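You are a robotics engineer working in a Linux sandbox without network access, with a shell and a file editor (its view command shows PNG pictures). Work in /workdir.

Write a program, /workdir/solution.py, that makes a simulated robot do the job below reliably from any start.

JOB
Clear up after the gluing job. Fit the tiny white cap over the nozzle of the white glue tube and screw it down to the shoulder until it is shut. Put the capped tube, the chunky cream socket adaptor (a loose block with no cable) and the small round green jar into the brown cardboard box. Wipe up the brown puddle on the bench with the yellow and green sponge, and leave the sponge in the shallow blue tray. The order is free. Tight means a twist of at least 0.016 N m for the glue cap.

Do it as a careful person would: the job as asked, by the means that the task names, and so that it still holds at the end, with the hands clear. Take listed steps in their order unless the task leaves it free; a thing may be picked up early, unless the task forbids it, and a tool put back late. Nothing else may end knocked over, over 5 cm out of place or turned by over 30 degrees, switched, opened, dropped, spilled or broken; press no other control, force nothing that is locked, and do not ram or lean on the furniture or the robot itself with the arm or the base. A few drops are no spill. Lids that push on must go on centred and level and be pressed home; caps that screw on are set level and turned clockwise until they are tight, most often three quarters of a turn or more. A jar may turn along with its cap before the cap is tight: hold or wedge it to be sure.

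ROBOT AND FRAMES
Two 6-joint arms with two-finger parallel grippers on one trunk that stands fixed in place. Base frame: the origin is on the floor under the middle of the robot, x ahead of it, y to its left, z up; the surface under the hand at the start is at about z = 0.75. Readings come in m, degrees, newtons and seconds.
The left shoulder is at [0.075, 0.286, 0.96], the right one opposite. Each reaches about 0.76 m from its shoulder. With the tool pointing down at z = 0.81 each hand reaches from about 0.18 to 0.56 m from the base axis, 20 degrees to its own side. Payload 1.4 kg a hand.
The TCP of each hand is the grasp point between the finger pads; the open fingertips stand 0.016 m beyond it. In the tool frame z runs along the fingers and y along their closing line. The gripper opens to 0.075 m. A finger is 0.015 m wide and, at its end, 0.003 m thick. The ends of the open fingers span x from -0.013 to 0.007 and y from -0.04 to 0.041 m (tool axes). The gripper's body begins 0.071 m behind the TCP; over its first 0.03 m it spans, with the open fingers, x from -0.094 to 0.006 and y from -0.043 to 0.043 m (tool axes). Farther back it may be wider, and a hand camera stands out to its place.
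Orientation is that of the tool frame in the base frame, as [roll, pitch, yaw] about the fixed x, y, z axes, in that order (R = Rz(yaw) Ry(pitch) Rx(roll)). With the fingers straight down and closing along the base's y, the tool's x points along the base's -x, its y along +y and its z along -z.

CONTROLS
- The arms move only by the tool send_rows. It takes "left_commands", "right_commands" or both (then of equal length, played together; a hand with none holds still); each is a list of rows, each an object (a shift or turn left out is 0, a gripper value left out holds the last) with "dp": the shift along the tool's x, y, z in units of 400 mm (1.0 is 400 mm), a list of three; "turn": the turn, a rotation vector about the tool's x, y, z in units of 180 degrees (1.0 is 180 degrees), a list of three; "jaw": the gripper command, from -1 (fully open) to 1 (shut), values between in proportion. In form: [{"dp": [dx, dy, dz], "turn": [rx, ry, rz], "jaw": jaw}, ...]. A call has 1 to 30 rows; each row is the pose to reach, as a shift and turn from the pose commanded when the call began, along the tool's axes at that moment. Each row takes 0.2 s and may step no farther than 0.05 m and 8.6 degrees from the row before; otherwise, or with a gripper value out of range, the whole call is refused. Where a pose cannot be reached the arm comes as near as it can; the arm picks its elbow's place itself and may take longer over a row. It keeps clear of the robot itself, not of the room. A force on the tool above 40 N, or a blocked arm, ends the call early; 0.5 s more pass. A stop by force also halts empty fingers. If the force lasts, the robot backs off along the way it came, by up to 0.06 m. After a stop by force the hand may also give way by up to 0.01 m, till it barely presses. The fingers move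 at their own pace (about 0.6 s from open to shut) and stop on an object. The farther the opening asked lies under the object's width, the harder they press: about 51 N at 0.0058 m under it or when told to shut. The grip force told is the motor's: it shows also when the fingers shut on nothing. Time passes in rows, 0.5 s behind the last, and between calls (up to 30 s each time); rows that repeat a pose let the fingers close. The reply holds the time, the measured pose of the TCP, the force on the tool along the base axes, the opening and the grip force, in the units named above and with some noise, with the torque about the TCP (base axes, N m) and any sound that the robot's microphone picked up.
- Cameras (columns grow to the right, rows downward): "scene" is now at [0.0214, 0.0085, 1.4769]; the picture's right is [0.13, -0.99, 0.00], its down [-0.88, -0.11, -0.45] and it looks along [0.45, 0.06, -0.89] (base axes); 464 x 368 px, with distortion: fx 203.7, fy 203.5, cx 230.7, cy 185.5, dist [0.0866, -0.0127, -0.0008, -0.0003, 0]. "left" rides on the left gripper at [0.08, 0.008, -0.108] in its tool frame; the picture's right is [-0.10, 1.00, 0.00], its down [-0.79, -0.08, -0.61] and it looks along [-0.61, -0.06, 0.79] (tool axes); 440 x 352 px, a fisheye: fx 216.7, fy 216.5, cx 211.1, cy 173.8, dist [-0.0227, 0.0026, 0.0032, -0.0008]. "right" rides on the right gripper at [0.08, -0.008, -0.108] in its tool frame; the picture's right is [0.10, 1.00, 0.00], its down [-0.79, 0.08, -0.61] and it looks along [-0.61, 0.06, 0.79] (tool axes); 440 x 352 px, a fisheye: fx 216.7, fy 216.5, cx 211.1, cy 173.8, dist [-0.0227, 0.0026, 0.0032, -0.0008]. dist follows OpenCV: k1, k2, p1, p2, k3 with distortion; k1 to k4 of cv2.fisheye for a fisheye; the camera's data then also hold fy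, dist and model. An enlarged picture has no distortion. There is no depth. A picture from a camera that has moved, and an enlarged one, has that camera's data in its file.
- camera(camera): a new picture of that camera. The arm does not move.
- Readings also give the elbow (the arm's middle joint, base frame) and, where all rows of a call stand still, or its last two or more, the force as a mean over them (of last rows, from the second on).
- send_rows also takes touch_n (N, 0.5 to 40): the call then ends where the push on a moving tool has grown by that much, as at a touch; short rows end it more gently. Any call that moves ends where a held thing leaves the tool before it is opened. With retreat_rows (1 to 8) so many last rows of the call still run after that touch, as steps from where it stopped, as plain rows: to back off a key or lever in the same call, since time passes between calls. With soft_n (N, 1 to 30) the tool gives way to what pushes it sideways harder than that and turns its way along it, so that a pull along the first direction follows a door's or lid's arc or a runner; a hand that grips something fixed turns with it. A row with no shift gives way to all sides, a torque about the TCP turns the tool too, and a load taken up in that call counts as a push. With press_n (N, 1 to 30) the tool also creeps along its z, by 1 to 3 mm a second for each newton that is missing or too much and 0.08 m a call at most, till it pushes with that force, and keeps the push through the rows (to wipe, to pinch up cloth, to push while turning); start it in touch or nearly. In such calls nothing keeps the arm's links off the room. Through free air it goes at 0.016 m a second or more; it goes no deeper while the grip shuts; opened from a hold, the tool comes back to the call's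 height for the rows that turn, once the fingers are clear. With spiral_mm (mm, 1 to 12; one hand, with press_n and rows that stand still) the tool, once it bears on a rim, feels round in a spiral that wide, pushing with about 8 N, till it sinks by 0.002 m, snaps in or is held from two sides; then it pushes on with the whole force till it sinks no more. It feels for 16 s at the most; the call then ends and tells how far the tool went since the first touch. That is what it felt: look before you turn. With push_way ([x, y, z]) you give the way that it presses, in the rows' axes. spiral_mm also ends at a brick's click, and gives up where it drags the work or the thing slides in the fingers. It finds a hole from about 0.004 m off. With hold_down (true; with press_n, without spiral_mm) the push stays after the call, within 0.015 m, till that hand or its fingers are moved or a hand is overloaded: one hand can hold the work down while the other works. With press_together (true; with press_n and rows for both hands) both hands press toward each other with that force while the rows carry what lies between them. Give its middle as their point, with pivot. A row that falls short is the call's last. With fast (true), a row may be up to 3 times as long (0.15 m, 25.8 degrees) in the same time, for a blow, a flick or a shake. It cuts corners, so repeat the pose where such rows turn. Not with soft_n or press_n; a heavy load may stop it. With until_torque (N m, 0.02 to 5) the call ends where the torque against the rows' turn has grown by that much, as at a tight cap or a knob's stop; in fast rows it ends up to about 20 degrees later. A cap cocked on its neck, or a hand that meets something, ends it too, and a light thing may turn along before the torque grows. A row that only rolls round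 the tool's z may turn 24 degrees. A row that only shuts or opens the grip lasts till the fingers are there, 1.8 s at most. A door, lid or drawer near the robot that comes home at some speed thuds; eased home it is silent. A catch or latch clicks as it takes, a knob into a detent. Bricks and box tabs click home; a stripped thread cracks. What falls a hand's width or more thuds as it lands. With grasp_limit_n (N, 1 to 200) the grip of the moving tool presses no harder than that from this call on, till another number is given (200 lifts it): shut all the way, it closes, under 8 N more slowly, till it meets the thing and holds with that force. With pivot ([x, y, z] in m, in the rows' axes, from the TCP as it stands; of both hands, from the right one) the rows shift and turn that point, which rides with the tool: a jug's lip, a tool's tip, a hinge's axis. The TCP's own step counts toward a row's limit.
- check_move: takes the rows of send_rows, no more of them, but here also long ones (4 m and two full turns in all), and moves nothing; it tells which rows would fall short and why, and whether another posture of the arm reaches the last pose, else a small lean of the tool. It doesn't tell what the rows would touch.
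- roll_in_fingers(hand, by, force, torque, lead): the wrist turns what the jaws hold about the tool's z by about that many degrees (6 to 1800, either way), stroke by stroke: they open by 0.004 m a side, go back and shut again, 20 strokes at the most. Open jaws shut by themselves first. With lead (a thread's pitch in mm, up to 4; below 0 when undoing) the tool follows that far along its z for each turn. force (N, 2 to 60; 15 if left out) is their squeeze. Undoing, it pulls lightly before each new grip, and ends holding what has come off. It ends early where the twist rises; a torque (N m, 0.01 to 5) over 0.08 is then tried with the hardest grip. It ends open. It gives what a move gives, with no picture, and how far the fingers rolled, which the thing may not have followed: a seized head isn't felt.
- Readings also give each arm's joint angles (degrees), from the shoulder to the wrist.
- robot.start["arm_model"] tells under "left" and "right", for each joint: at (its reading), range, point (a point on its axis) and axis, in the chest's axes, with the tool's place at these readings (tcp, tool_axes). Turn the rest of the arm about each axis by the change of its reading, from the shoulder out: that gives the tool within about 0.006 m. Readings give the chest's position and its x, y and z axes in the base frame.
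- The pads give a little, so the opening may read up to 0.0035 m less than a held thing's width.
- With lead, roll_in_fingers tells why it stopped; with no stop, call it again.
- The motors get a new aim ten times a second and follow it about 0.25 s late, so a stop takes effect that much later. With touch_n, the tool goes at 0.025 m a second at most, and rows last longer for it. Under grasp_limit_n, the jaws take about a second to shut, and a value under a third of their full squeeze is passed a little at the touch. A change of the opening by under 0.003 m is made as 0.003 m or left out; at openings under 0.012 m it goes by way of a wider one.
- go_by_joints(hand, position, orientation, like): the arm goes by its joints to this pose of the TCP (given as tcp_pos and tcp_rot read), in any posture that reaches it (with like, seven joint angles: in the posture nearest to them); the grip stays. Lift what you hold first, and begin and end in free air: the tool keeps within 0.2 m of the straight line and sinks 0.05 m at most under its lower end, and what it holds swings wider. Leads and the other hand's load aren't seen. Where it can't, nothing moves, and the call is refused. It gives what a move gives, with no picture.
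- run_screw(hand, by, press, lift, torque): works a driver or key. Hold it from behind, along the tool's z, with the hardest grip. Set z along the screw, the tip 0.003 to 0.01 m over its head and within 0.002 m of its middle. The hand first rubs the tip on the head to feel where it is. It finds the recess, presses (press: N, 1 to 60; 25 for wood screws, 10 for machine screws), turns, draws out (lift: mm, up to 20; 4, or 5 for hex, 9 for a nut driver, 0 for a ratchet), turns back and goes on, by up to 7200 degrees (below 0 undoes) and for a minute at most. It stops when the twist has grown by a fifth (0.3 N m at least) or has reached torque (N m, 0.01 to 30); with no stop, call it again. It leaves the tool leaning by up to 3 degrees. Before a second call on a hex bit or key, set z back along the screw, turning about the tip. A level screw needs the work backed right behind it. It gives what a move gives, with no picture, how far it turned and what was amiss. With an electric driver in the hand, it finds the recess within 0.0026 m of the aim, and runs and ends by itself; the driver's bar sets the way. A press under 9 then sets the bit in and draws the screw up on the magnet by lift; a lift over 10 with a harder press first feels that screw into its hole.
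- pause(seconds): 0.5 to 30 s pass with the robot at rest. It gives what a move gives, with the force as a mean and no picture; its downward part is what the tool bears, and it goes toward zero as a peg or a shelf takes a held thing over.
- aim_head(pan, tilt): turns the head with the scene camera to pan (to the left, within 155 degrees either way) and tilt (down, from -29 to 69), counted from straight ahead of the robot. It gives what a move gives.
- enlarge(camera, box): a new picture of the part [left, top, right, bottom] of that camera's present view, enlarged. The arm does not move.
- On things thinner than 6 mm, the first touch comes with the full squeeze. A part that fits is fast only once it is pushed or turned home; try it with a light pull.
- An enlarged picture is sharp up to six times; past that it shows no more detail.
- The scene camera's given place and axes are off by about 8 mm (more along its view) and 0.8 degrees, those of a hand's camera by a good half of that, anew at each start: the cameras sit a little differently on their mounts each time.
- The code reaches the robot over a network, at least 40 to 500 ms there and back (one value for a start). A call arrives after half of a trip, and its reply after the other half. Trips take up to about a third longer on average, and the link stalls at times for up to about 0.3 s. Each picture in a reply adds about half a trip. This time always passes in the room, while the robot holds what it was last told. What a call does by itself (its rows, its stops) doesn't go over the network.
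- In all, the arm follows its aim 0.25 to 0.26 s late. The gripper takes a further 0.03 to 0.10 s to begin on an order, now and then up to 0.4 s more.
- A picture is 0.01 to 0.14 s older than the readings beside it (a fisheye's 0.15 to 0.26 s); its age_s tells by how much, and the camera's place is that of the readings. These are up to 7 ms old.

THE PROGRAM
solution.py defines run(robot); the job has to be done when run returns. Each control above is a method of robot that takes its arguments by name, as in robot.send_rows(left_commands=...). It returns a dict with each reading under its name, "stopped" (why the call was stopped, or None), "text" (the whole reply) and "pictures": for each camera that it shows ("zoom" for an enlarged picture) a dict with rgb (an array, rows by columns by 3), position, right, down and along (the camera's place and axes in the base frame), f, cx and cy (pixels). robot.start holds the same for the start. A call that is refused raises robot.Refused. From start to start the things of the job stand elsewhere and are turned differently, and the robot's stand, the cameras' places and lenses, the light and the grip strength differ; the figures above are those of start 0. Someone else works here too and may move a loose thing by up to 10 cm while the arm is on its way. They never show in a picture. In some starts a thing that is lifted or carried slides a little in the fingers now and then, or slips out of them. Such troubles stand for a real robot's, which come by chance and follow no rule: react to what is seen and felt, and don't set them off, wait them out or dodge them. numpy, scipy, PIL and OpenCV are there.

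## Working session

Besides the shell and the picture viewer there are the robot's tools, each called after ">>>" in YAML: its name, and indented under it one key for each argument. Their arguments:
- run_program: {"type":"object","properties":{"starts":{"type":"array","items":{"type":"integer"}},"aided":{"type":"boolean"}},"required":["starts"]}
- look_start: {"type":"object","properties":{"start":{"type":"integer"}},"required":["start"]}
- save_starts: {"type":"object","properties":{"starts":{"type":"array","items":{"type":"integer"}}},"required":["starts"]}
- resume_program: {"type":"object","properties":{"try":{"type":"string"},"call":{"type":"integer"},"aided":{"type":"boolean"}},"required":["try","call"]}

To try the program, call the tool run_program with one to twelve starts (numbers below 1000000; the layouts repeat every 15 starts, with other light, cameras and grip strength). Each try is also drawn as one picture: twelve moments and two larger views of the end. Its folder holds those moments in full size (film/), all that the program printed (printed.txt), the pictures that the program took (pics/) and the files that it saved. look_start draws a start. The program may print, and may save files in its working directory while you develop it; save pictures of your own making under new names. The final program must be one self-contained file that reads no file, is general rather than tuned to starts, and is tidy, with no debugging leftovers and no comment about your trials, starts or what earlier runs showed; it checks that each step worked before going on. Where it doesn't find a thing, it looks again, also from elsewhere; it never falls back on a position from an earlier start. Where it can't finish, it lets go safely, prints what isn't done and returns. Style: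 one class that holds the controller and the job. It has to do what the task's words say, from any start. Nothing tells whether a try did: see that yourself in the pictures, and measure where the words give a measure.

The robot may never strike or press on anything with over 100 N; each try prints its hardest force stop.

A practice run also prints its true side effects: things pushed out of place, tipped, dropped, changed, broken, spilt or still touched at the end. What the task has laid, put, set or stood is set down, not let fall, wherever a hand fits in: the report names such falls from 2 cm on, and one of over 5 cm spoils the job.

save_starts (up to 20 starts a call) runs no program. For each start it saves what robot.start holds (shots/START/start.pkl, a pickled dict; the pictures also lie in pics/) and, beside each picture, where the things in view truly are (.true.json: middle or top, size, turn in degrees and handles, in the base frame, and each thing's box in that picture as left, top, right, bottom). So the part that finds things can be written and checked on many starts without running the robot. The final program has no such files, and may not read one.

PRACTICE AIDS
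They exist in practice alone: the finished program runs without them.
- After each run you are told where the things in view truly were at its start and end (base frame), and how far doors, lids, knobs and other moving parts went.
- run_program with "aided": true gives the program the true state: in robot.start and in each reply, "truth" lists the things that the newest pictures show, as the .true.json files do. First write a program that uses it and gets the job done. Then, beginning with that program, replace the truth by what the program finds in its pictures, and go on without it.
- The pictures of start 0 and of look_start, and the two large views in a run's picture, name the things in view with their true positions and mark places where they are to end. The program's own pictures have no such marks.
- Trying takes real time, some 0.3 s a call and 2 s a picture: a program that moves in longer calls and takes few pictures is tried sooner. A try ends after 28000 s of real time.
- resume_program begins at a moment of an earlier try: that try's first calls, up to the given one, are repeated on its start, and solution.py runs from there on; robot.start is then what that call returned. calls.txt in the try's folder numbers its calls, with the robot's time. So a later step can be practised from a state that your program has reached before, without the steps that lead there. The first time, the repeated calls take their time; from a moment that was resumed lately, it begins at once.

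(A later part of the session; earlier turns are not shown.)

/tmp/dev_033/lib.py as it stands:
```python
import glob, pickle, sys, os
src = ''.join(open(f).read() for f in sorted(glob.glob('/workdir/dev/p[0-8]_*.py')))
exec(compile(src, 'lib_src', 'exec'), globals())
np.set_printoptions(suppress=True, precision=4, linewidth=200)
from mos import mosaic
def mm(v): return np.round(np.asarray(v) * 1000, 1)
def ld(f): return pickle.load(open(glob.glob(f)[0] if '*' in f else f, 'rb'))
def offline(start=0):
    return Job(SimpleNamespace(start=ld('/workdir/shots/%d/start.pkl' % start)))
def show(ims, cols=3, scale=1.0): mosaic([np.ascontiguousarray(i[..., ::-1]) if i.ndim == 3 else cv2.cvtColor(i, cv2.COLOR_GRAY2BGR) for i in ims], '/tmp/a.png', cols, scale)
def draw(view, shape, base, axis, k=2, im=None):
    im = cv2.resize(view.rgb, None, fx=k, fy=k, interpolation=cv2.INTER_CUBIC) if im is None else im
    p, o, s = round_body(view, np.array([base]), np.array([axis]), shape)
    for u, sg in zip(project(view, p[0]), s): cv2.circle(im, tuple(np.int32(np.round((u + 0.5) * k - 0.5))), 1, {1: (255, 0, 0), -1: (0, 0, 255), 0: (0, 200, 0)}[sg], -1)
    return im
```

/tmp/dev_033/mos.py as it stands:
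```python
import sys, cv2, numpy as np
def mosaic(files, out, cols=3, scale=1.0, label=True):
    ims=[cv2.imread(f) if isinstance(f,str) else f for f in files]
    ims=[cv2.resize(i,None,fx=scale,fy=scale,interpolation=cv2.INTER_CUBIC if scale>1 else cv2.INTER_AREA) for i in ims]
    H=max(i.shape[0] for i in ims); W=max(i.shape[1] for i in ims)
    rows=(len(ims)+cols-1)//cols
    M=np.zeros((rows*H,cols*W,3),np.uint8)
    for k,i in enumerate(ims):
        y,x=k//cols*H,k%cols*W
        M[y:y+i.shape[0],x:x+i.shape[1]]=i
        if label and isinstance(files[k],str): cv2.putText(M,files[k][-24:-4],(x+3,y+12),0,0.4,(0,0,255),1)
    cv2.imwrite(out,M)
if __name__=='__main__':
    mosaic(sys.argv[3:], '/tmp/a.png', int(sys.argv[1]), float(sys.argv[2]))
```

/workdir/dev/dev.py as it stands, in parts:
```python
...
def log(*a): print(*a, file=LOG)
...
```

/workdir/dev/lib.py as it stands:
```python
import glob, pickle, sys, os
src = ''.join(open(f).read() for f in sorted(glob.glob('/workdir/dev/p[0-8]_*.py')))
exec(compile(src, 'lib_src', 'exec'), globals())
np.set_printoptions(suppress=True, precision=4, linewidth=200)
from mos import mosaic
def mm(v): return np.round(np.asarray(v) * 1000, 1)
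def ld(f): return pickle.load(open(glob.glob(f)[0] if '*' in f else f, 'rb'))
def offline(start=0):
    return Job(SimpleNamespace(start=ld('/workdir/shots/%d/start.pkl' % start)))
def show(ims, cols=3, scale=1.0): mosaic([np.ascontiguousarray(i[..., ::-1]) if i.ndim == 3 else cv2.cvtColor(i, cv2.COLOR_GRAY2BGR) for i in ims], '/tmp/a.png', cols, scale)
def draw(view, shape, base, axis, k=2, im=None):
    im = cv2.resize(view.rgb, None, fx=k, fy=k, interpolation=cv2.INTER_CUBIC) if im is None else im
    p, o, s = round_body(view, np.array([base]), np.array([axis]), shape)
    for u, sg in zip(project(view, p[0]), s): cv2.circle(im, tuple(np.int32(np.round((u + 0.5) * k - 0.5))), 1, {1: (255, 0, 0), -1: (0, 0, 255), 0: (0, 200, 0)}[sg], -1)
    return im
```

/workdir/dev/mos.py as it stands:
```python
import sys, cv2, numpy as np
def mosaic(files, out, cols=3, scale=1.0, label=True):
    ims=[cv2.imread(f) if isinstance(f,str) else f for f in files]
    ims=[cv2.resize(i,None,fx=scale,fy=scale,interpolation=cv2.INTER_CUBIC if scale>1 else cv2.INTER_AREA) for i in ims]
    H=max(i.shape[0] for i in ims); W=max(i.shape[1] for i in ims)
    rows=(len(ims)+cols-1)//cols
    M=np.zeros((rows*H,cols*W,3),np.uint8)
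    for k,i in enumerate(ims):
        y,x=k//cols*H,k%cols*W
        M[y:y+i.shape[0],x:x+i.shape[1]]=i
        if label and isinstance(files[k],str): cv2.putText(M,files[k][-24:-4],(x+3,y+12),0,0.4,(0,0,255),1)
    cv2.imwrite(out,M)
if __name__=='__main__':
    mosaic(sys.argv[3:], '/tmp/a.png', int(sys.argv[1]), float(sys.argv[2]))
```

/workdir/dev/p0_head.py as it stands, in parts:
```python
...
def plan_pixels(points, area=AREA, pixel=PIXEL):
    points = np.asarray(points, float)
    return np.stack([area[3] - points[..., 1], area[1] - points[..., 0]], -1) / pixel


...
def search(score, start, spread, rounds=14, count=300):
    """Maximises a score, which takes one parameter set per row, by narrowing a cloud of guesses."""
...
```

>>> run_program:
  starts: [42,31,32,33,34,37]
  aided: true

```text
start 42: the program ran to its end; ended at 305 s after 209 calls; force stops 0; side effects: none; picture: runs/041_start42/film.png
truly, at the start (base frame, m): screen glue tube middle [0.45, -0.109, 0.796], turned 89.0 degrees; box for repaired phones middle [0.344, 0.188, 0.78], turned 70.0 degrees; cream socket adaptor middle [0.45, -0.114, 0.769], turned 90.0 degrees; flux jar middle [0.47, 0.02, 0.762], turned 90.0 degrees; sponge middle [0.337, -0.417, 0.766]; parts tray top [0.47, -0.34, 0.751], turned 88.0 degrees; green flux lid middle [0.47, 0.02, 0.771], turned 90.0 degrees; parts tray middle [0.47, -0.34, 0.759], turned 90.0 degrees; hot air heat knob middle [0.519, -0.452, 0.808], turned to -0.0 degrees (shut -120.0, open 120.0); yellow screwdriver middle [0.563, -0.228, 0.756], turned 87.0 degrees; hot air station plug middle [0.56, 0.15, 0.783], turned 90.0 degrees; red screwdriver middle [0.586, -0.238, 0.756], turned 98.0 degrees; hot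 air station flex middle [0.563, -0.082, 0.757]; hot air station middle [0.595, -0.466, 0.817], turned -90.0 degrees; grey phone battery middle [0.595, 0.0, 0.753], turned 172.0 degrees; charging hub plug middle [0.56, 0.247, 0.783], turned 90.0 degrees
truly, at the end (base frame, m): screen glue tube middle [0.375, -0.04, 0.758], turned 60.0 degrees; box for repaired phones middle [0.344, 0.188, 0.78], turned 70.0 degrees; cream socket adaptor middle [0.45, -0.114, 0.769], turned 90.0 degrees; flux jar middle [0.47, 0.02, 0.762], turned 90.0 degrees; sponge middle [0.465, -0.34, 0.768]; parts tray top [0.467, -0.34, 0.751], turned 88.0 degrees; soldering station plug middle [0.56, 0.441, 0.783], turned 90.0 degrees; iron heat knob middle [0.557, 0.634, 0.78], turned to 0.0 degrees (shut -120.0, open 120.0); soldering station flex middle [0.619, 0.493, 0.766]; black phone charger middle [0.56, 0.344, 0.792], turned 90.0 degrees; soldering station middle [0.62, 0.62, 0.792], turned -90.0 degrees; charging hub plug middle [0.56, 0.247, 0.783], turned 90.0 degrees; alcohol dispenser middle [0.75, 0.4, 0.784], turned 90.0 degrees; iron rest middle [0.765, 0.49, 0.769], turned 90.0 degrees; soldering iron middle [0.742, 0.49, 0.782], turned 180.0 degrees; hot air heat knob middle [0.519, -0.452, 0.808], turned to -0.0 degrees (shut -120.0, open 120.0)
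truly, parts that move: hot air heat knob turns from -120 (shut) to 120 (open) degrees: -0 at the start, -0 to -0 on the way, -0 at the end; iron heat knob turns from -120 (shut) to 120 (open) degrees: 0 at the start, 0 to 0 on the way, 0 at the end; hot air switch turns from 12 (shut) to -12 (open) degrees: 12 at the start, 12 to 12 on the way, 12 at the end; soldering station switch turns from 12 (shut) to -12 (open) degrees: 12 at the start, 12 to 12 on the way, 12 at the end
Setback: the left hand could not be located
Setback: the left hand could not be located
Setback: the left hand could not be located
Setback: the left hand could not be located
Setback: the left hand could not be located

start 31: the program ran to its end; ended at 653 s after 379 calls; force stops 0; side effects: glue is still touched; picture: runs/041_start31/film.png
truly, at the start (base frame, m): screen glue tube middle [0.5, -0.109, 0.796], turned 89.0 degrees; box for repaired phones middle [0.427, 0.289, 0.78], turned 19.0 degrees; cream socket adaptor middle [0.5, -0.114, 0.769], turned 90.0 degrees; flux jar middle [0.52, 0.02, 0.762], turned 90.0 degrees; sponge middle [0.352, -0.317, 0.766]; parts tray top [0.42, -0.443, 0.751], turned 147.0 degrees; parts tray middle [0.42, -0.443, 0.759], turned 149.0 degrees; green flux lid middle [0.52, 0.02, 0.771], turned 90.0 degrees; hot air heat knob middle [0.569, -0.452, 0.808], turned to -0.0 degrees (shut -120.0, open 120.0); yellow screwdriver middle [0.613, -0.228, 0.756], turned 87.0 degrees; hot air station plug middle [0.61, 0.15, 0.783], turned 90.0 degrees; red screwdriver middle [0.636, -0.238, 0.756], turned 98.0 degrees; hot air station flex middle [0.613, -0.082, 0.757]; hot air station middle [0.645, -0.466, 0.817],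 turned -90.0 degrees; grey phone battery middle [0.645, 0.0, 0.753], turned 172.0 degrees
truly, at the end (base frame, m): screen glue tube middle [0.392, -0.133, 0.845], turned 128.0 degrees; box for repaired phones middle [0.427, 0.289, 0.78], turned 19.0 degrees; cream socket adaptor middle [0.501, -0.114, 0.769], turned 90.0 degrees; flux jar middle [0.52, 0.02, 0.762], turned 90.0 degrees; sponge middle [0.418, -0.444, 0.768]; parts tray top [0.42, -0.443, 0.751], turned 147.0 degrees; glue cap middle [0.5, -0.22, 0.76], turned 90.0 degrees; green flux lid middle [0.52, 0.02, 0.771], turned 90.0 degrees; hot air station flex middle [0.613, -0.082, 0.757]; yellow screwdriver middle [0.613, -0.228, 0.756], turned 87.0 degrees; red screwdriver middle [0.636, -0.238, 0.756], turned 98.0 degrees; grey phone battery middle [0.645, 0.0, 0.753], turned 172.0 degrees; parts tray middle [0.42, -0.443, 0.759], turned 149.0 degrees; blue phone battery middle [0.705, -0.025, 0.753], turned -160.0 degrees; hot air station plug middle [0.61, 0.15, 0.783], turned 90.0 degrees; hot air heat knob middle [0.569, -0.452, 0.808], turned to -0.0 degrees (shut -120.0, open 120.0)
truly, parts that move: hot air heat knob turns from -120 (shut) to 120 (open) degrees: -0 at the start, -0 to -0 on the way, -0 at the end; hot air switch turns from 12 (shut) to -12 (open) degrees: 12 at the start, 12 to 12 on the way, 12 at the end; iron heat knob turns from -120 (shut) to 120 (open) degrees: 0 at the start, 0 to 0 on the way, 0 at the end
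Setback: the right hand stopped: stopped in row 11 (right hand): the held thing left the tool; the commanded pose is now the measured one
Setback: the tube is not held well
Setback: the left hand stopped: stopped in row 3 (left hand): the held thing left the tool; the commanded pose is now the measured one
Setback: the right hand stopped: stopped in row 3 (right hand): the held thing left the tool; the commanded pose is now the measured one
Setback: the tube or its cap is not seen where it should be
Setback: the cap is not on the nozzle

start 32: the program ran to its end; ended at 480 s after 284 calls; force stops 0; side effects: none; picture: runs/041_start32/film.png
truly, at the start (base frame, m): screen glue tube middle [0.5, -0.058, 0.796], turned 89.0 degrees; box for repaired phones middle [0.44, 0.312, 0.78], turned 7.0 degrees; cream socket adaptor middle [0.5, -0.064, 0.769], turned 90.0 degrees; flux jar middle [0.52, 0.07, 0.762], turned 90.0 degrees; sponge middle [0.408, -0.319, 0.766]; parts tray top [0.52, -0.29, 0.751], turned 88.0 degrees; green flux lid middle [0.52, 0.07, 0.771], turned 90.0 degrees; parts tray middle [0.52, -0.29, 0.759], turned 90.0 degrees; yellow screwdriver middle [0.613, -0.178, 0.756], turned 87.0 degrees; hot air heat knob middle [0.569, -0.402, 0.808], turned to -0.0 degrees (shut -120.0, open 120.0); hot air station flex middle [0.613, -0.032, 0.757]; hot air station plug middle [0.61, 0.2, 0.783], turned 90.0 degrees; red screwdriver middle [0.636, -0.188, 0.756], turned 98.0 degrees
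truly, at the end (base frame, m): screen glue tube middle [0.457, -0.254, 0.766], turned -39.0 degrees; box for repaired phones middle [0.433, 0.388, 0.78], turned 6.0 degrees; cream socket adaptor middle [0.5, -0.064, 0.769], turned 90.0 degrees; flux jar middle [0.52, 0.07, 0.762], turned 90.0 degrees; sponge middle [0.533, -0.296, 0.768]; parts tray top [0.53, -0.295, 0.751], turned 87.0 degrees; hot air heat knob middle [0.569, -0.402, 0.808], turned to -0.0 degrees (shut -120.0, open 120.0); soldering station plug middle [0.61, 0.491, 0.783], turned 90.0 degrees
truly, parts that move: hot air heat knob turns from -120 (shut) to 120 (open) degrees: -0 at the start, -0 to -0 on the way, -0 at the end; hot air switch turns from 12 (shut) to -12 (open) degrees: 12 at the start, 12 to 12 on the way, 12 at the end; iron heat knob turns from -120 (shut) to 120 (open) degrees: 0 at the start, 0 to 0 on the way, 0 at the end
Setback: the right hand stopped: stopped in row 2 (left hand): the held thing left the tool; the commanded pose is now the measured one
Setback: the right hand has no way to take the tube
Setback: the left hand has no way to take the tube
Setback: the left hand has no way to take the tube
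Setback: the left hand has no way to take the tube

start 33: the program ran to its end; ended at 457 s after 298 calls; force stops 0; side effects: none; picture: runs/041_start33/film.png
truly, at the start (base frame, m): screen glue tube middle [0.5, -0.059, 0.796], turned 89.0 degrees; box for repaired phones middle [0.432, 0.347, 0.78], turned -62.0 degrees; cream socket adaptor middle [0.5, -0.064, 0.769], turned 90.0 degrees; flux jar middle [0.52, 0.07, 0.762], turned 90.0 degrees; sponge middle [0.405, -0.278, 0.766]; parts tray top [0.52, -0.29, 0.751], turned 88.0 degrees; parts tray middle [0.52, -0.29, 0.759], turned 90.0 degrees; hot air heat knob middle [0.569, -0.402, 0.808], turned to -0.0 degrees (shut -120.0, open 120.0); green flux lid middle [0.52, 0.07, 0.771], turned 90.0 degrees; yellow screwdriver middle [0.613, -0.178, 0.756], turned 87.0 degrees; red screwdriver middle [0.636, -0.188, 0.756], turned 98.0 degrees; hot air station middle [0.645, -0.416, 0.817], turned -90.0 degrees; hot air handpiece middle [0.684, -0.338, 0.795], turned -180.0 degrees; hot air station flex middle [0.613, -0.032, 0.757]; hot air station plug middle [0.61, 0.2, 0.783], turned 90.0 degrees; hot air cradle middle [0.693, -0.338, 0.78], turned 90.0 degrees
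truly, at the end (base frame, m): screen glue tube middle [0.401, 0.381, 0.761], turned -155.0 degrees; box for repaired phones middle [0.432, 0.347, 0.78], turned -62.0 degrees; cream socket adaptor middle [0.463, 0.33, 0.772], turned 117.0 degrees; flux jar middle [0.407, 0.285, 0.765], turned 71.0 degrees; sponge middle [0.519, -0.288, 0.768]; parts tray top [0.52, -0.29, 0.751], turned 88.0 degrees; glue cap middle [0.456, 0.407, 0.769], turned -69.0 degrees; green flux lid middle [0.407, 0.285, 0.774], turned 71.0 degrees; hot air heat knob middle [0.569, -0.402, 0.808], turned to -0.0 degrees (shut -120.0, open 120.0); parts tray middle [0.52, -0.29, 0.759], turned 90.0 degrees; soldering station plug middle [0.61, 0.491, 0.783], turned 90.0 degrees; black phone charger middle [0.61, 0.394, 0.792], turned 90.0 degrees
truly, parts that move: hot air heat knob turns from -120 (shut) to 120 (open) degrees: -0 at the start, -0 to -0 on the way, -0 at the end; hot air switch turns from 12 (shut) to -12 (open) degrees: 12 at the start, 12 to 12 on the way, 12 at the end; iron heat knob turns from -120 (shut) to 120 (open) degrees: 0 at the start, 0 to 0 on the way, 0 at the end; soldering station switch turns from 12 (shut) to -12 (open) degrees: 12 at the start, 12 to 12 on the way, 12 at the end
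Setback: the adaptor is not where it was

start 34: the program ran to its end; ended at 474 s after 210 calls; force stops 0; side effects: glue was dropped, not set down; screen glue tube was let fall 9 cm into its place; picture: runs/041_start34/film.png
truly, at the start (base frame, m): screen glue tube middle [0.5, -0.109, 0.796], turned 89.0 degrees; box for repaired phones middle [0.427, 0.25, 0.78], turned -78.0 degrees; cream socket adaptor middle [0.5, -0.114, 0.769], turned 90.0 degrees; flux jar middle [0.52, 0.02, 0.762], turned 90.0 degrees; sponge middle [0.41, -0.3, 0.766]; parts tray top [0.409, -0.42, 0.751], turned 15.0 degrees; parts tray middle [0.409, -0.42, 0.759], turned 17.0 degrees; green flux lid middle [0.52, 0.02, 0.771], turned 90.0 degrees; hot air heat knob middle [0.569, -0.452, 0.808], turned to -0.0 degrees (shut -120.0, open 120.0); yellow screwdriver middle [0.613, -0.228, 0.756], turned 87.0 degrees; red screwdriver middle [0.636, -0.238, 0.756], turned 98.0 degrees; hot air station middle [0.645, -0.466, 0.817], turned -90.0 degrees; hot air station plug middle [0.61, 0.15, 0.783], turned 90.0 degrees; hot air station flex middle [0.613, -0.082, 0.757]; hot air handpiece middle [0.684, -0.388, 0.795], turned -180.0 degrees; hot air cradle middle [0.693, -0.388, 0.78], turned 90.0 degrees
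truly, at the end (base frame, m): screen glue tube middle [0.493, -0.055, 0.757], turned -178.0 degrees; box for repaired phones middle [0.427, 0.25, 0.78], turned -78.0 degrees; cream socket adaptor middle [0.5, -0.114, 0.769], turned 90.0 degrees; flux jar middle [0.523, 0.027, 0.762], turned 88.0 degrees; sponge middle [0.409, -0.418, 0.768]; parts tray top [0.409, -0.42, 0.751], turned 15.0 degrees; parts tray middle [0.409, -0.42, 0.759], turned 17.0 degrees; hot air heat knob middle [0.569, -0.452, 0.808], turned to -0.0 degrees (shut -120.0, open 120.0); soldering station plug middle [0.61, 0.441, 0.783], turned 90.0 degrees; black phone charger middle [0.61, 0.344, 0.792], turned 90.0 degrees
truly, parts that move: hot air heat knob turns from -120 (shut) to 120 (open) degrees: -0 at the start, -0 to -0 on the way, -0 at the end; hot air switch turns from 12 (shut) to -12 (open) degrees: 12 at the start, 12 to 12 on the way, 12 at the end; iron heat knob turns from -120 (shut) to 120 (open) degrees: 0 at the start, 0 to 0 on the way, 0 at the end
Setback: the left hand stopped: stopped in row 5 (left hand): the held thing left the tool; the commanded pose is now the measured one
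Setback: the tube is not found
Setback: the tube is not found
Setback: the tube is not found
Setback: the tube is not found

start 37: the program ran to its end; ended at 590 s after 314 calls; force stops 0; side effects: none; picture: runs/041_start37/film.png
truly, at the start (base frame, m): screen glue tube middle [0.5, -0.059, 0.796], turned 89.0 degrees; box for repaired phones middle [0.402, 0.26, 0.78], turned 54.0 degrees; cream socket adaptor middle [0.5, -0.064, 0.769], turned 90.0 degrees; flux jar middle [0.52, 0.07, 0.762], turned 90.0 degrees; sponge middle [0.381, -0.374, 0.766]; parts tray top [0.512, -0.261, 0.751], turned 87.0 degrees; parts tray middle [0.512, -0.261, 0.759], turned 89.0 degrees; green flux lid middle [0.52, 0.07, 0.771], turned 90.0 degrees; hot air heat knob middle [0.569, -0.402, 0.808], turned to -0.0 degrees (shut -120.0, open 120.0); yellow screwdriver middle [0.613, -0.178, 0.756], turned 87.0 degrees; red screwdriver middle [0.636, -0.188, 0.756], turned 98.0 degrees; hot air station middle [0.645, -0.416, 0.817], turned -90.0 degrees; hot air station flex middle [0.613, -0.032, 0.757]; hot air station plug middle [0.61, 0.2, 0.783], turned 90.0 degrees; hot air handpiece middle [0.684, -0.338, 0.795], turned -180.0 degrees; grey phone battery middle [0.645, 0.05, 0.753], turned 172.0 degrees
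truly, at the end (base frame, m): screen glue tube middle [0.363, 0.234, 0.761], turned 143.0 degrees; box for repaired phones middle [0.402, 0.26, 0.78], turned 54.0 degrees; cream socket adaptor middle [0.399, 0.305, 0.772], turned 146.0 degrees; flux jar middle [0.454, 0.247, 0.765], turned -39.0 degrees; sponge middle [0.513, -0.261, 0.768]; parts tray top [0.514, -0.261, 0.751], turned 87.0 degrees; green flux lid middle [0.454, 0.247, 0.774], turned -39.0 degrees; glue cap middle [0.412, 0.198, 0.769], turned 54.0 degrees; hot air heat knob middle [0.569, -0.402, 0.808], turned to -0.0 degrees (shut -120.0, open 120.0); soldering station plug middle [0.61, 0.491, 0.783], turned 90.0 degrees; black phone charger middle [0.61, 0.394, 0.792], turned 90.0 degrees; parts tray middle [0.514, -0.261, 0.759], turned 89.0 degrees
truly, parts that move: hot air heat knob turns from -120 (shut) to 120 (open) degrees: -0 at the start, -0 to -0 on the way, -0 at the end; hot air switch turns from 12 (shut) to -12 (open) degrees: 12 at the start, 12 to 12 on the way, 12 at the end
```

```bash
cd /workdir/dev; python3 sm.py 041 | cut -c1-330; grep "fingers\|reg left" ../runs/041_start42/log.txt | head -8
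```

```text
041_start31 ('379', '653') R:spo R:tub 
    !!#64 [close_tube <genexpr> within_reach put_on_bench travel glide play] the right hand stopped: stopped in row 11 (right hand): the held thing left 
    SEEK cap False R:tub(3.3) SEEK cap True L:tub 
    !!#165 [close_tube pick pick glide play] the left hand stopped: stopped in row 3 (left hand): the held thing left the
    SEEK cap False L:tub 
    !!#233 [close_tube screw_cap screw_cap take_collar grip play] the right hand stopped: stopped in row 3 (right hand): the held thing left t
    L:tub 
    !!#297 [close_tube screw_cap screw_cap take_collar face_cap face_cap sight_tube fit_held] the tube or its cap is not seen where it should be
    L:tub 
    !!#379 [close_tube screw_cap screw_cap take_collar] the cap is not on the nozzle
    | low {'SHOULDER': 0.36} | wet 0 packed []
041_start32 ('284', '480') R:spo R:tub L:tub R:cap s0.6 s0.2 s1.0 s0.4 w5.3:90 w9.8:70 
    !!#184 [close_tube screw_cap screw_cap face_cap face_cap grip play] the right hand stopped: stopped in row 2 (left hand): the held thing left th
    SEEK tube True R:tub(204.3) 
    !!#215 [close_tube <genexpr> within_reach pick pick] the right hand has no way to take the tube
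    SEEK tube True L:tub(204.4) 
    !!#238 [close_tube <genexpr> within_reach pick pick] the left hand has no way to take the tube
    SEEK tube True L:tub(204.4) 
    !!#261 [close_tube <genexpr> within_reach pick pick] the left hand has no way to take the tube
    SEEK tube True L:tub(204.2) 
    !!#284 [close_tube <genexpr> within_reach pick pick] the left hand has no way to take the tube
    | low {'SHOULDER': 0.4} | wet 0 packed []
041_start33 ('295', '456') R:spo R:tub q0.33 L:tub R:cap s0.6 s0.5 s0.4 s0.3 w7.1:90/6.9 w9.9:70/6.5 w9.9:70/6.7 w9.9:70/6.3 w9.9:64*/6.0 w10.2:4*/6.2 w9.9:7*/6.0 R:ada 
    !!#237 [<lambda> pack within_reach pick pick sight sight] the adaptor is not where it was
    L:ada L:jar | low {} | wet 0 packed [tube adaptor jar]
041_start34 ('210', '474') R:spo R:tub L:tub 
    !!#98 [close_tube present_tube travel glide play] the left hand stopped: stopped in row 5 (left hand): the held thing left the
    SEEK tube False 
    !!#129 [] the tube is not found
    SEEK tube False 
    !!#156 [] the tube is not found
    SEEK tube False 
    !!#183 [] the tube is not found
    SEEK tube False 
    !!#210 [] the tube is not found
    | low {} | wet 0 packed []
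041_start37 ('311', '587') R:spo R:tub L:tub R:cap s0.4 s0.5 s0.7 s0.8 w7.4:90/7.8 w10.1:70/7.0 w9.7:70/6.7 w9.9:70/6.5 w9.9:65*/6.6 w10.1:23*/6.8 w9.7:18*/6.7 R:ada L:ada L:jar | low {'SHOULDER': 0.54} | wet 0 packed [tube adaptor jar]
041_start42 ('206', '303') R:spo R:tub L:tub 
    !!#94 [close_tube pick pick calibrate] the left hand could not be located
    L:tub 
    !!#120 [close_tube pick pick calibrate] the left hand could not be located
    
    !!#157 [close_tube seek seek calibrate] the left hand could not be located
    L:tub 
    !!#183 [close_tube pick pick calibrate] the left hand could not be located
    L:tub 
    !!#209 [close_tube pick pick calibrate] the left hand could not be located
    | low {} | wet 0 packed []
  fingers right [ 5.7  8.5 -0.4] 0.86
  fingers left [ 0.7 -3.7 -5.2] 0.87
  reg left False [0. 0. 0.] change [0. 0. 0.] [0. 0. 0.]
  fingers left [-0.  0.  0.] 0.88
  reg left False [0. 0. 0.] change [0. 0. 0.] [0. 0. 0.]
  fingers left [ 0. -0.  0.] 0.88
  reg left False [0. 0. 0.] change [0. 0. 0.] [0. 0. 0.]
  fingers left [-0.  0.  0.] 0.88
```

```bash
cd /workdir/dev; f=../runs/041_start31/log.txt; sed 's/  */ /g' $f | cut -c1-150 | grep -v "TEXT\|reg " | sed -n '/^#5[3-9]/,/^#66/p' | head -24; echo ...; sed 's/  */ /g' $f | cut -c1-250 | grep "SURVEY\|truth\|SEEK\|PICK\|PUT" | head -24
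```

```text
#53 96s send r 1 at [ 484.3 -118.6 874.3] F [10.8, 2.7, -1.0] w 0.0631 0.0 
 sight tube [2.5 0.5 0. ] 1.7 q0.79
#56 99s send r 2 at [ 489. -117. 842.3] F [-2.0, -2.0, 1.3] w 0.0601 0.1 
 sight tube [-0.5 0.2 0. ] -0.4 q0.78
#59 102s send r 4 at [ 487.6 -118. 811. ] F [4.4, 1.6, 0.3] w 0.0601 0.2 
#60 103s send r 1 at [ 486.8 -118.1 810.5] F [0.5, -0.4, 1.7] w 0.0601 0.0 
#61 104s send r 1 at [ 485.9 -118.8 806.6] F [-4.1, -1.0, 0.9] w 0.0601 0.0 
#62 107s send r 3 at [ 487.8 -119. 805.4] F [-4.8, -1.6, -0.1] w 0.0309 17.3 {'grasp_limit_n': 20}
#63 109s send r 3 at [ 485.6 -119.5 826.4] F [0.2, 0.1, -2.1] w 0.0309 17.4 
 truth tube [0.499, -0.11, 0.816] yaw 83.0 tilt 82 [0.796, 0.837]
#64 112s send r 23 at [436.7 -85.7 834.3] F [-0.3, -0.5, -0.1] w 0.019 0.1 stopped in row 11 (right hand): the held thing left the tool; the commanded
SETBACK #64 ['close_tube', '<genexpr>', 'within_reach', 'put_on_bench', 'travel', 'glide', 'play'] the right hand stopped: stopped in row 11 (right ha
#65 113s send r 3 at [436.2 -87. 874.6] F [-0.2, -0.7, -2.4] w 0.0 33.7 
#66 118s send r 21 at [ 401. -114.5 834.3] F [6.2, 3.4, -0.2] w 0.0 33.9 
...
SURVEY #9 17s jar 506,17 -7 q0.85 spo 338,-313 27 q0.94 tra 402,-438 149 q0.79 box 420,286 18 q0.80 tub 484,-114^ 269 q0.83 ada 484,-114 269 q0.00 cap 483,-218 0 q0.86 wet 6370 packed []
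PICK right sponge cost 0.0 z [ 0. 0. -1.] x [-1. 0. 0.]
 truth sponge [0.352, -0.318, 0.789] yaw None tilt None None
PUT right sponge [ 404.1 -437.5 752. ] 329 cost 0.0
SURVEY #51 15s jar 506,17 -15 q0.85 spo 402,-439 149 q0.85 tra 403,-437 149 q0.80 box 420,286 18 q0.80 tub 484,-114^ 269 q0.83 ada 484,-114 269 q0.00 cap 483,-218 0 q0.86 wet 0 packed []
PICK right tube cost 0.4 z [ 0. 0. -1.] x [-1. 0. 0.]
 truth tube [0.499, -0.11, 0.816] yaw 83.0 tilt 82 [0.796, 0.837]
SURVEY #76 7s jar 506,17 8 q0.85 spo 402,-439 149 q0.86 tra 403,-437 149 q0.81 box 420,286 18 q0.81 tub 419,-69 270 q0.83 ada 486,-117 269 q0.49 wet 0 packed []
SEEK cap False
PICK right tube cost 3.3 z [ 0. 0.07 -1. ] x [ 1. -0. 0.]
 truth tube [0.432, -0.064, 0.78] yaw 86.0 tilt 82 [0.76, 0.8]
PUT right tube [360. -40. 750.] 270 cost 0.3
SURVEY #131 11s jar 506,17 6 q0.85 spo 402,-439 149 q0.86 tra 403,-437 149 q0.80 box 420,286 18 q0.80 tub 361,-40 269 q0.84 ada 486,-117 269 q0.49 wet 0 packed []
SEEK cap True
PICK left tube cost 0.0 z [ 0. 0. -1.] x [-1. 0. 0.]
SURVEY #174 8s jar 506,17 15 q0.85 spo 402,-439 149 q0.86 tra 403,-437 149 q0.81 box 420,286 18 q0.81 tub 359,-33 277 q0.84 ada 486,-117 269 q0.49 wet 0 packed []
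SEEK cap False
PICK left tube cost 0.0 z [ 0. 0. -1.] x [-1. 0. 0.]
 truth tube [0.369, -0.027, 0.779] yaw 92.0 tilt 83 [0.76, 0.799]
PUT left tube [380. 80. 750.] 0 cost 0.5
SURVEY #254 5s jar 506,17 14 q0.85 spo 402,-439 149 q0.85 tra 403,-437 149 q0.80 box 420,286 18 q0.80 tub 378,79 -1 q0.54 ada 486,-117 269 q0.49 wet 0 packed []
PICK left tube cost 0.0 z [ 0. 0. -1.] x [-1. 0. 0.]
 truth tube [0.382, 0.081, 0.78] yaw -180.0 tilt 82 [0.76, 0.799]
PUT left tube [380. 20. 750.] 0 cost 0.3
```

View /workdir/runs/041_start31/film.png

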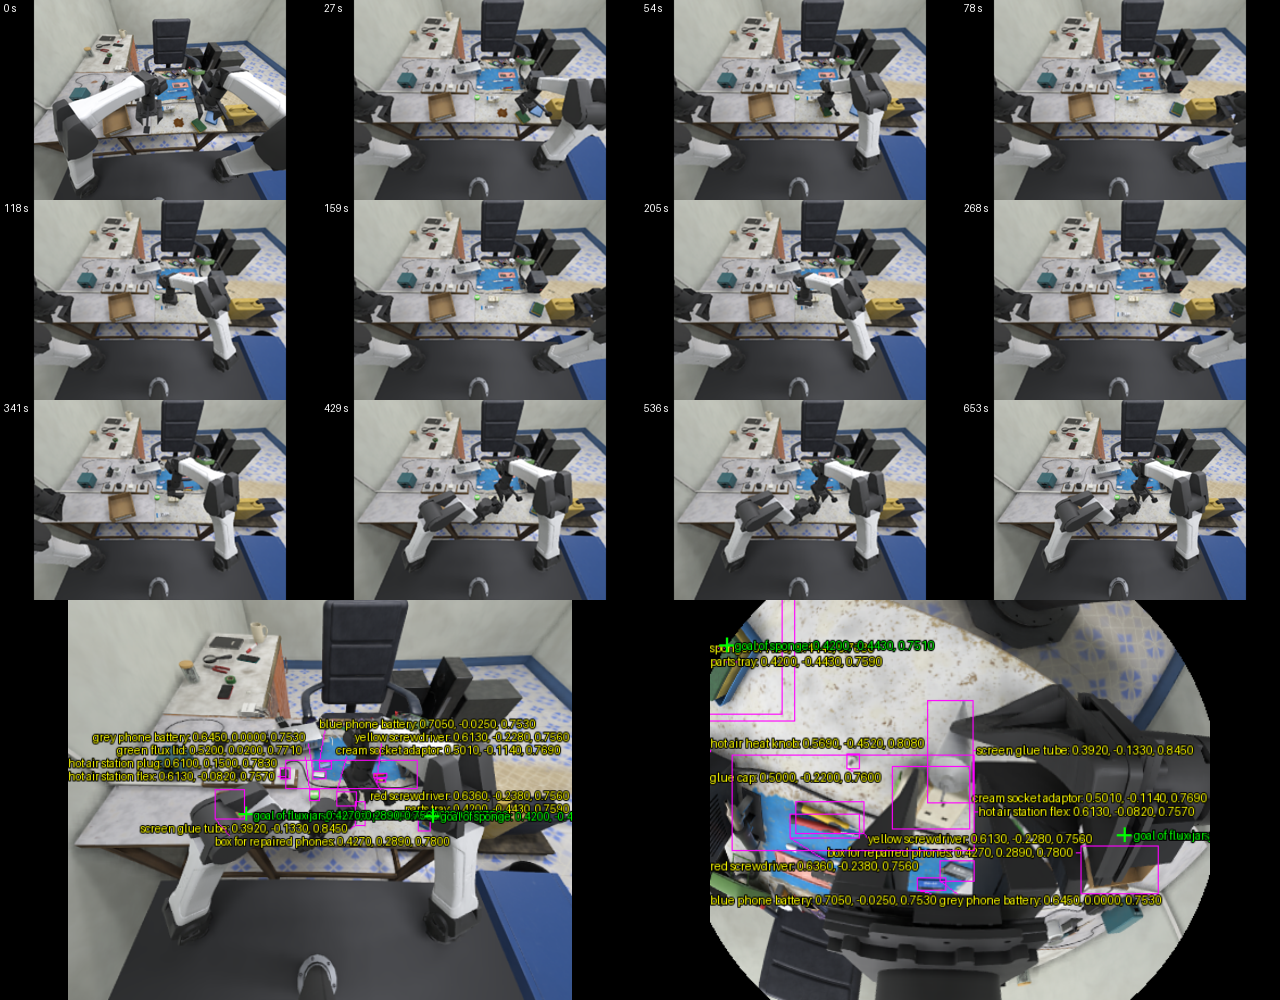

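```bash
cd /workdir/dev; f=../runs/041_start34/log.txt; sed 's/  */ /g' $f | cut -c1-170 | grep -v "reg " | sed -n '/^#9[3-9] /,/^SURVEY/p' | head -20; echo; f=../runs/041_start32/log.txt; sed 's/  */ /g' $f | cut -c1-190 | grep -v "reg " | sed -n '/^#16[0-9] /,/^SURVEY/p' | head -50; echo; f=../runs/041_start31/log.txt; sed 's/  */ /g' $f | cut -c1-170 | grep -v "reg " | sed -n '/^#16[2-9] /,/^SURVEY/p' | head -8
```

```text
#93 198s send l 4 at [395.1 -42.9 772.7] F [-0.4, -1.5, 1.8] w 0.06 0.0 
#94 199s send l 1 at [395.6 -42.8 770.6] F [-2.7, 2.7, 0.5] w 0.06 0.1 
#95 201s send l 1 at [395.2 -43.8 769.6] F [-2.2, 2.5, 2.2] w 0.06 0.1 
#96 204s send l 3 at [394.6 -43. 766. ] F [0.1, 0.3, 2.7] w 0.0308 16.1 {'grasp_limit_n': 20}
#97 206s send l 3 at [394.1 -41.1 788.8] F [1.5, -1.8, -2.7] w 0.0308 15.9 
 truth tube [0.415, -0.043, 0.78] yaw 26.0 tilt 82 [0.76, 0.8]
#98 209s send l 22 at [398.3 -43.5 861. ] F [0.9, -2.2, 1.2] w 0.0099 0.0 stopped in row 5 (left hand): the held thing left the tool; the commanded pose is now the measur
 TEXT ['stopped in row 5 (left hand): the held thing left the tool; the commanded pose is now the measured one']
SETBACK #98 ['close_tube', 'present_tube', 'travel', 'glide', 'play'] the left hand stopped: stopped in row 5 (left hand): the held thing left the
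#99 210s send r 1 at [ 219.6 -497.7 999.9] F [-1.6, 1.0, -1.6] w 0.0433 0.1 
#100 212s send l 3 at [397.7 -44. 861.2] F [-0.2, 0.0, -0.5] w 0.0148 0.1 
#101 213s send l 3 at [395.3 -42.9 897.8] F [-9.3, 10.8, -2.9] w 0.0148 0.0 
#102 220s send l 29 at [ 220.1 469.4 1001. ] F [2.4, 0.4, 0.8] w 0.0148 0.0 
#103 222s send l 1 at [219.1 468.6 996.8] F [-2.6, -3.3, -2.8] w 0.0148 0.1 
#104 223s go_b l 0 at [219.4 468.6 996.9] F [0.2, -0.1, 0.0] w 0.0148 0.1 
checkpoint 104
SURVEY #107 10s jar 510,32 13 q0.87 spo 392,-409 16 q0.90 tra 391,-410 17 q0.83 box 419,256 101 q0.83 ada 486,-110 270 q0.58 cap 483,-212 0 q0.92 wet 0 packed []

#160 245s send r 1 at [ 384.9 -202.8 920. ] F [1.0, 0.2, 0.7] L [ 377.7 -187.3 852.1] [2.0, -2.2, -1.5] w 0.0053 11.5 
#161 246s send r 1 at [ 386.3 -203.7 920.5] F [2.8, 1.5, 0.8] L [ 377.7 -187.3 852.1] [1.3, -1.8, -2.8] w 0.0053 11.6 
#162 247s send r 1 at [ 384.2 -203.8 920.4] F [-4.2, -1.2, -1.2] L [ 377.7 -187.3 852.1] [1.1, -1.8, -1.9] w 0.0053 11.7 
#163 248s send r 1 at [ 385.7 -203.8 920.2] F [-0.8, 0.3, -0.9] L [ 377.7 -187.3 852.2] [0.6, -1.0, -2.4] w 0.0053 11.8 
#164 249s send r 1 at [ 385.7 -203.8 920.2] F [-1.0, 0.1, -0.3] L [ 377.7 -187.3 852.2] [1.2, -2.7, -1.6] w 0.0053 11.5 
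#165 250s send r 1 at [ 385.6 -203.3 920.2] F [-0.9, 0.0, -0.3] L [ 377.7 -187.3 852.2] [0.7, -1.7, -2.6] w 0.0053 11.7 
 |TUBE_BEL q0.80 0.1 0d
 |SHOULDER q0.70 0.3 0d
 STAGE 5 h 1.2 lat [-0.4 0. 0. ] tilt [ 0.2 -1.2 -0.2] cap [ 0.9 -0.7 28.2] nozzle [-30.4 -0.2 5.2] [-0.99 -0.01 -0.14] link [ 0.1 -2.3 1. ] cap 394,-203,912 y-173 t4 tube 392,-196,845 y123 
#169 252s send r 1 at [ 386.1 -202.9 917.5] F [7.5, 1.2, 0.6] L [ 377.6 -187.4 852.4] [0.7, -2.0, -2.7] w 0.0053 10.7 
#170 253s send r 1 at [ 385.8 -203.1 917.3] F [1.0, 0.2, 0.1] L [ 377.6 -187.4 852.4] [2.1, -1.6, -2.2] w 0.0053 11.4 
#171 254s send r 1 at [ 385.7 -204.3 917.3] F [-3.0, -0.4, -0.8] L [ 377.6 -187.4 852.4] [0.5, -1.3, -3.1] w 0.0053 11.4 
#172 255s send r 1 at [ 385.8 -203.1 917.5] F [5.0, 0.9, 2.4] L [ 377.6 -187.4 852.4] [1.2, -1.1, -2.4] w 0.0053 11.2 
#173 256s send r 1 at [ 385.7 -203.4 917.5] F [1.1, 0.1, 0.4] L [ 377.6 -187.3 852.4] [1.0, -1.2, -3.0] w 0.0053 10.8 
#174 257s send r 1 at [ 385.3 -203.5 917.5] F [-3.1, -1.1, -0.7] L [ 377.5 -187.3 852.4] [1.5, -1.2, -2.0] w 0.0053 10.5 
#175 262s send r 13 at [ 388.8 -204.3 918.3] F [4.5, 1.9, 0.6] L [ 377.3 -188.4 854.5] [0.3, -0.9, -2.5] w 0.0053 10.6 {'until_torque': 0.07}
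 STROKE False 90 w 5.3 10.6 0.07 link [ 0.1 -2.3 1. ] nozzle [-30.4 -0.2 5.2] cap 397,-208,909 y95 t10 tube 392,-197,847 y123 t10
checkpoint 175
#176 264s send r 3 at [ 388.6 -203.4 918.1] F [-0.5, 0.7, -0.5] L [ 377.3 -188.4 854.6] [0.6, -0.4, -2.6] w 0.0342 0.1 
#177 267s send r 10 at [ 386.2 -202.7 906.5] F [1.7, 0.7, -0.7] L [ 377.3 -188.5 854.8] [1.1, -0.5, -1.9] w 0.0342 0.0 
 |TUBE_BEL q0.71 2.5 0d
 |SHOULDER q0.40 0.9 0d
#181 270s send r 1 at [ 385.4 -205. 904.4] F [-4.7, -1.5, -0.4] L [ 377.3 -188.5 854.9] [0.3, -0.9, -1.8] w 0.0342 0.0 
 |H None q0.37
#182 273s send r 3 at [ 385.3 -205.7 902.1] F [1.8, 0.2, 0.4] L [ 377.3 -188.5 854.9] [0.3, -0.4, -1.3] w 0.0098 22.8 {'grasp_limit_n': 20}
#183 278s send r 10 at [ 384.8 -204.4 902.6] F [4.1, 1.8, 0.4] L [ 377.3 -188.8 855.7] [0.1, 0.3, -1.9] w 0.0098 23.4 {'until_torque': 0.07}
 STROKE False 70 w 9.8 23.4 0.07 link [ 0.2 -3.1 0.7] nozzle [-28.7 -0.1 7. ] cap 395,-213,909 y24 t12 tube 391,-200,848 y124 t12
#184 280s send r 3 at [ 384.5 -203.9 902.6] F [0.4, -0.1, 0.9] L [ 378.2 -188.8 857.1] [-0.7, 2.1, -1.1] w 0.0339 0.1 stopped in row 2 (left hand): the held thing left the tool; the commande
 TEXT ['stopped in row 2 (left hand): the held thing left the tool; the commanded pose is now the measured one']
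SETBACK #184 ['close_tube', 'screw_cap', 'screw_cap', 'face_cap', 'face_cap', 'grip', 'play'] the right hand stopped: stopped in row 2 (left hand): the held thing left th
#185 281s send r 3 at [ 384.1 -203.1 942.5] F [-2.0, -0.4, -2.9] L [ 378. -188.8 855.9] [0.4, 0.6, -0.3] w 0.0339 0.2 
#186 285s send r 18 at [ 220. -500.1 1001.3] F [1.7, -1.6, -0.1] L [ 378.1 -188.8 856. ] [-0.7, 0.3, -0.7] w 0.0339 0.0 
#187 286s send r 1 at [ 219.6 -499.5 999.2] F [-2.7, 1.9, -0.4] L [ 378.1 -188.8 856.1] [-0.9, 0.5, -0.9] w 0.0339 0.1 
#188 287s go_b r 0 at [ 219.3 -499.4 999.3] F [-1.2, 0.3, -0.8] L [ 378.1 -188.8 856.1] [-0.3, 0.7, -1.2] w 0.0339 0.1 
#189 288s send l 3 at [ 377.9 -189. 856.1] F [0.9, 0.8, 0.2] w 0.0151 0.0 
#190 290s send l 3 at [ 377.4 -188.6 893.6] F [-0.7, 0.2, -3.1] w 0.0151 0.1 
#191 296s send l 30 at [419. 395.2 968.7] F [3.7, 0.0, -1.1] w 0.0151 0.0 
#192 299s send l 8 at [ 219.2 470. 1001.3] F [3.5, 1.6, 2.3] w 0.0151 0.1 
#193 300s send l 1 at [220.8 471.5 999.8] F [2.3, 1.5, 2.9] w 0.0151 0.2 
#194 301s go_b l 0 at [221. 471.1 999.8] F [0.1, 0.1, 0.0] w 0.0151 0.1 
checkpoint 194
SURVEY #197 6s jar 509,60 50 q0.84 spo 519,-293 88 q0.84 box 430,369 5 q0.68 ada 489,-71 270 q0.47 tra 517,-293 87 q0.63 wet 0 packed []

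#162 310s send l 1 at [360.6 -46.9 769.5] F [-0.1, 0.0, 1.3] w 0.0601 0.1 
#163 311s send l 1 at [359.7 -44.8 770.2] F [-4.9, 5.2, -1.2] w 0.0601 0.1 
#164 315s send l 3 at [359.7 -45.2 770.4] F [-0.4, 0.1, 0.0] w 0.0296 15.8 {'grasp_limit_n': 20}
#165 316s send l 3 at [360.6 -45.5 794.7] F [0.1, -2.3, 0.6] w 0.0153 0.1 stopped in row 3 (left hand): the held thing left the tool; the commanded pose is now the measur
 TEXT ['stopped in row 3 (left hand): the held thing left the tool; the commanded pose is now the measured one']
SETBACK #165 ['close_tube', 'pick', 'pick', 'glide', 'play'] the left hand stopped: stopped in row 3 (left hand): the held thing left the
#166 317s send r 1 at [ 219.3 -500.2 1000.3] F [2.8, -1.0, 1.0] w 0.0749 0.1 
#167 319s send l 3 at [360.8 -45.9 796.4] F [0.0, 0.7, 0.4] w 0.015 0.1 
```

```bash
cd /workdir/dev; python3 - <<'E'
import glob, re
for f in sorted(glob.glob('/workdir/runs/*/log.txt')):
    L = open(f).read().split('\n'); pick = None; n = 0; grip = ''
    for l in L:
        if l.startswith('PICK'): pick = l.split()[1:3]; n += 1
        if 'grasp_limit' in l and l.startswith('#'): grip = re.search(r'w ([\d.]+ [\d.]+)', l).group(1); gz = re.search(r'at \[(.*?)\]', l).group(1).split()[2]; gc = int(l.split()[0][1:])
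        if l.startswith('#') and 'left the tool' in l:
            print(f[14:-8], 'pick', n, pick, 'grip', grip, 'z', gz, '->', re.search(r'at \[(.*?)\]', l).group(1).split()[2], 'calls after', int(l.split()[0][1:]) - gc, re.search(r'row \d+', l).group(0))
E
grep -l "" ../runs/0[23]*/log.txt | wc -l
```

```text
028_start0 pick 1 ['left', 'tube'] grip 0.0309 20.4 z 767.6 -> 793.1 calls after 1 row 3
032_start0 pick 4 ['left', 'adaptor'] grip 0.0538 15.1 z 773. -> 850.9 calls after 2 row 5
032_start1 pick 2 ['right', 'tube'] grip 0.0536 17.7 z 805.5 -> 835.8 calls after 1 row 3
033_start7 pick 5 ['left', 'adaptor'] grip 0.054 15.2 z 774. -> 861.6 calls after 2 row 5
034_start13 pick 5 ['left', 'tube'] grip 0.0046 34.7 z 891.6 -> 890.9 calls after 1 row 4
035_start10 pick 8 ['left', 'jar'] grip 0.0444 21.5 z 772.5 -> 865.4 calls after 2 row 4
039_start11 pick 0 None grip 0.0042 33.8 z 917.8 -> 918.8 calls after 1 row 3
041_start31 pick 2 ['right', 'tube'] grip 0.0309 17.3 z 805.4 -> 834.3 calls after 2 row 11
041_start31 pick 4 ['left', 'tube'] grip 0.0296 15.8 z 770.4 -> 794.7 calls after 1 row 3
041_start31 pick 5 ['left', 'tube'] grip 0.0 45.8 z 903.7 -> 903.7 calls after 0 row 3
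041_start32 pick 4 ['right', 'cap'] grip 0.0098 22.8 z 902.1 -> 902.6 calls after 2 row 2
041_start34 pick 3 ['left', 'tube'] grip 0.0308 16.1 z 766. -> 861. calls after 2 row 5
35
```

```bash
cd /workdir/dev; python3 - <<'E'
from lib import *
ims=[]
for f,(y0,y1) in (('041_start34/k107_survey.pkl',(0.13,-0.3)),('041_start32/k197_survey.pkl',(0.0,-0.43)),('041_start31/k076_survey.pkl',(0.1,-0.33))):
    k=ld('/workdir/runs/'+f); a=plan_pixels([0.62,y0,0]).astype(int); b=plan_pixels([0.28,y1,0]).astype(int)
    ims.append(k['plan'][a[1]:b[1],a[0]:b[0]])
show(ims,3,0.85)
E
```

```text
(no output)
```

View /tmp/a.png

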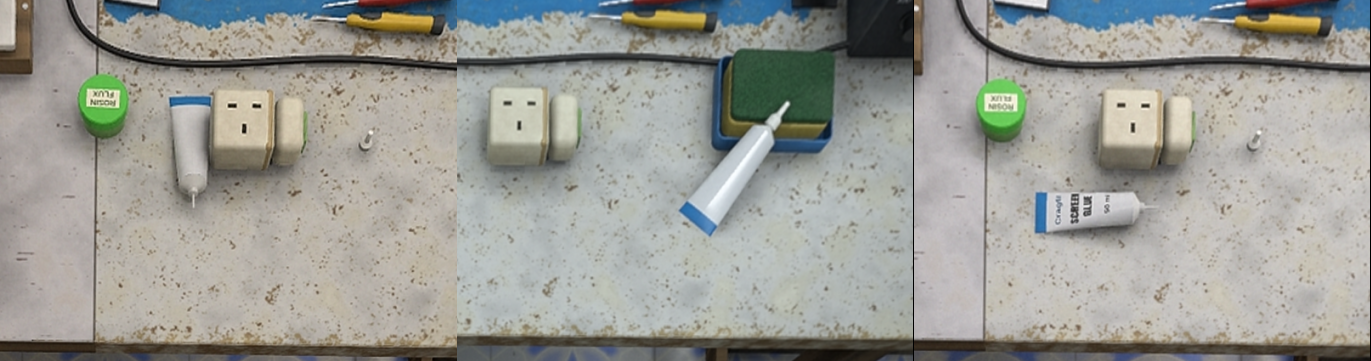

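```bash
cd /workdir/dev; cat > ../solution.py <<'E'
import cv2
def run(robot):
    print({k: robot.start[k] for k in ('left_width', 'left_gripper_force', 'left_ft_force', 'left_ft_torque', 'right_ft_torque')})
    for cam, box in (('left', [130, 90, 290, 250]), ('right', [150, 90, 310, 250])):
        p = robot.enlarge(camera=cam, box=box)['pictures']['zoom']
        cv2.imwrite('z_%s.png' % cam, p['rgb'][..., ::-1])
    for k in range(3):
        r = robot.pause(seconds=2)
        print({k: r[k] for k in ('left_width', 'left_gripper_force', 'left_ft_force', 'stopped')})
    for k in range(1, 6):
        r = robot.send_rows(right_commands=[dict(jaw=1 - 2 * (0.008 + 0.004 * k) / 0.075)])
        print({k: r[k] for k in ('right_width', 'left_width', 'left_gripper_force', 'left_ft_force', 'stopped')})
E
sed -n 180,186p ../runs/041_start32/calls.txt
```

```text
180 268.7 s enlarge
181 269.8 s send_rows
182 272.8 s send_rows
183 277.6 s send_rows
184 279.7 s send_rows
185 281.0 s send_rows
186 285.3 s send_rows
```

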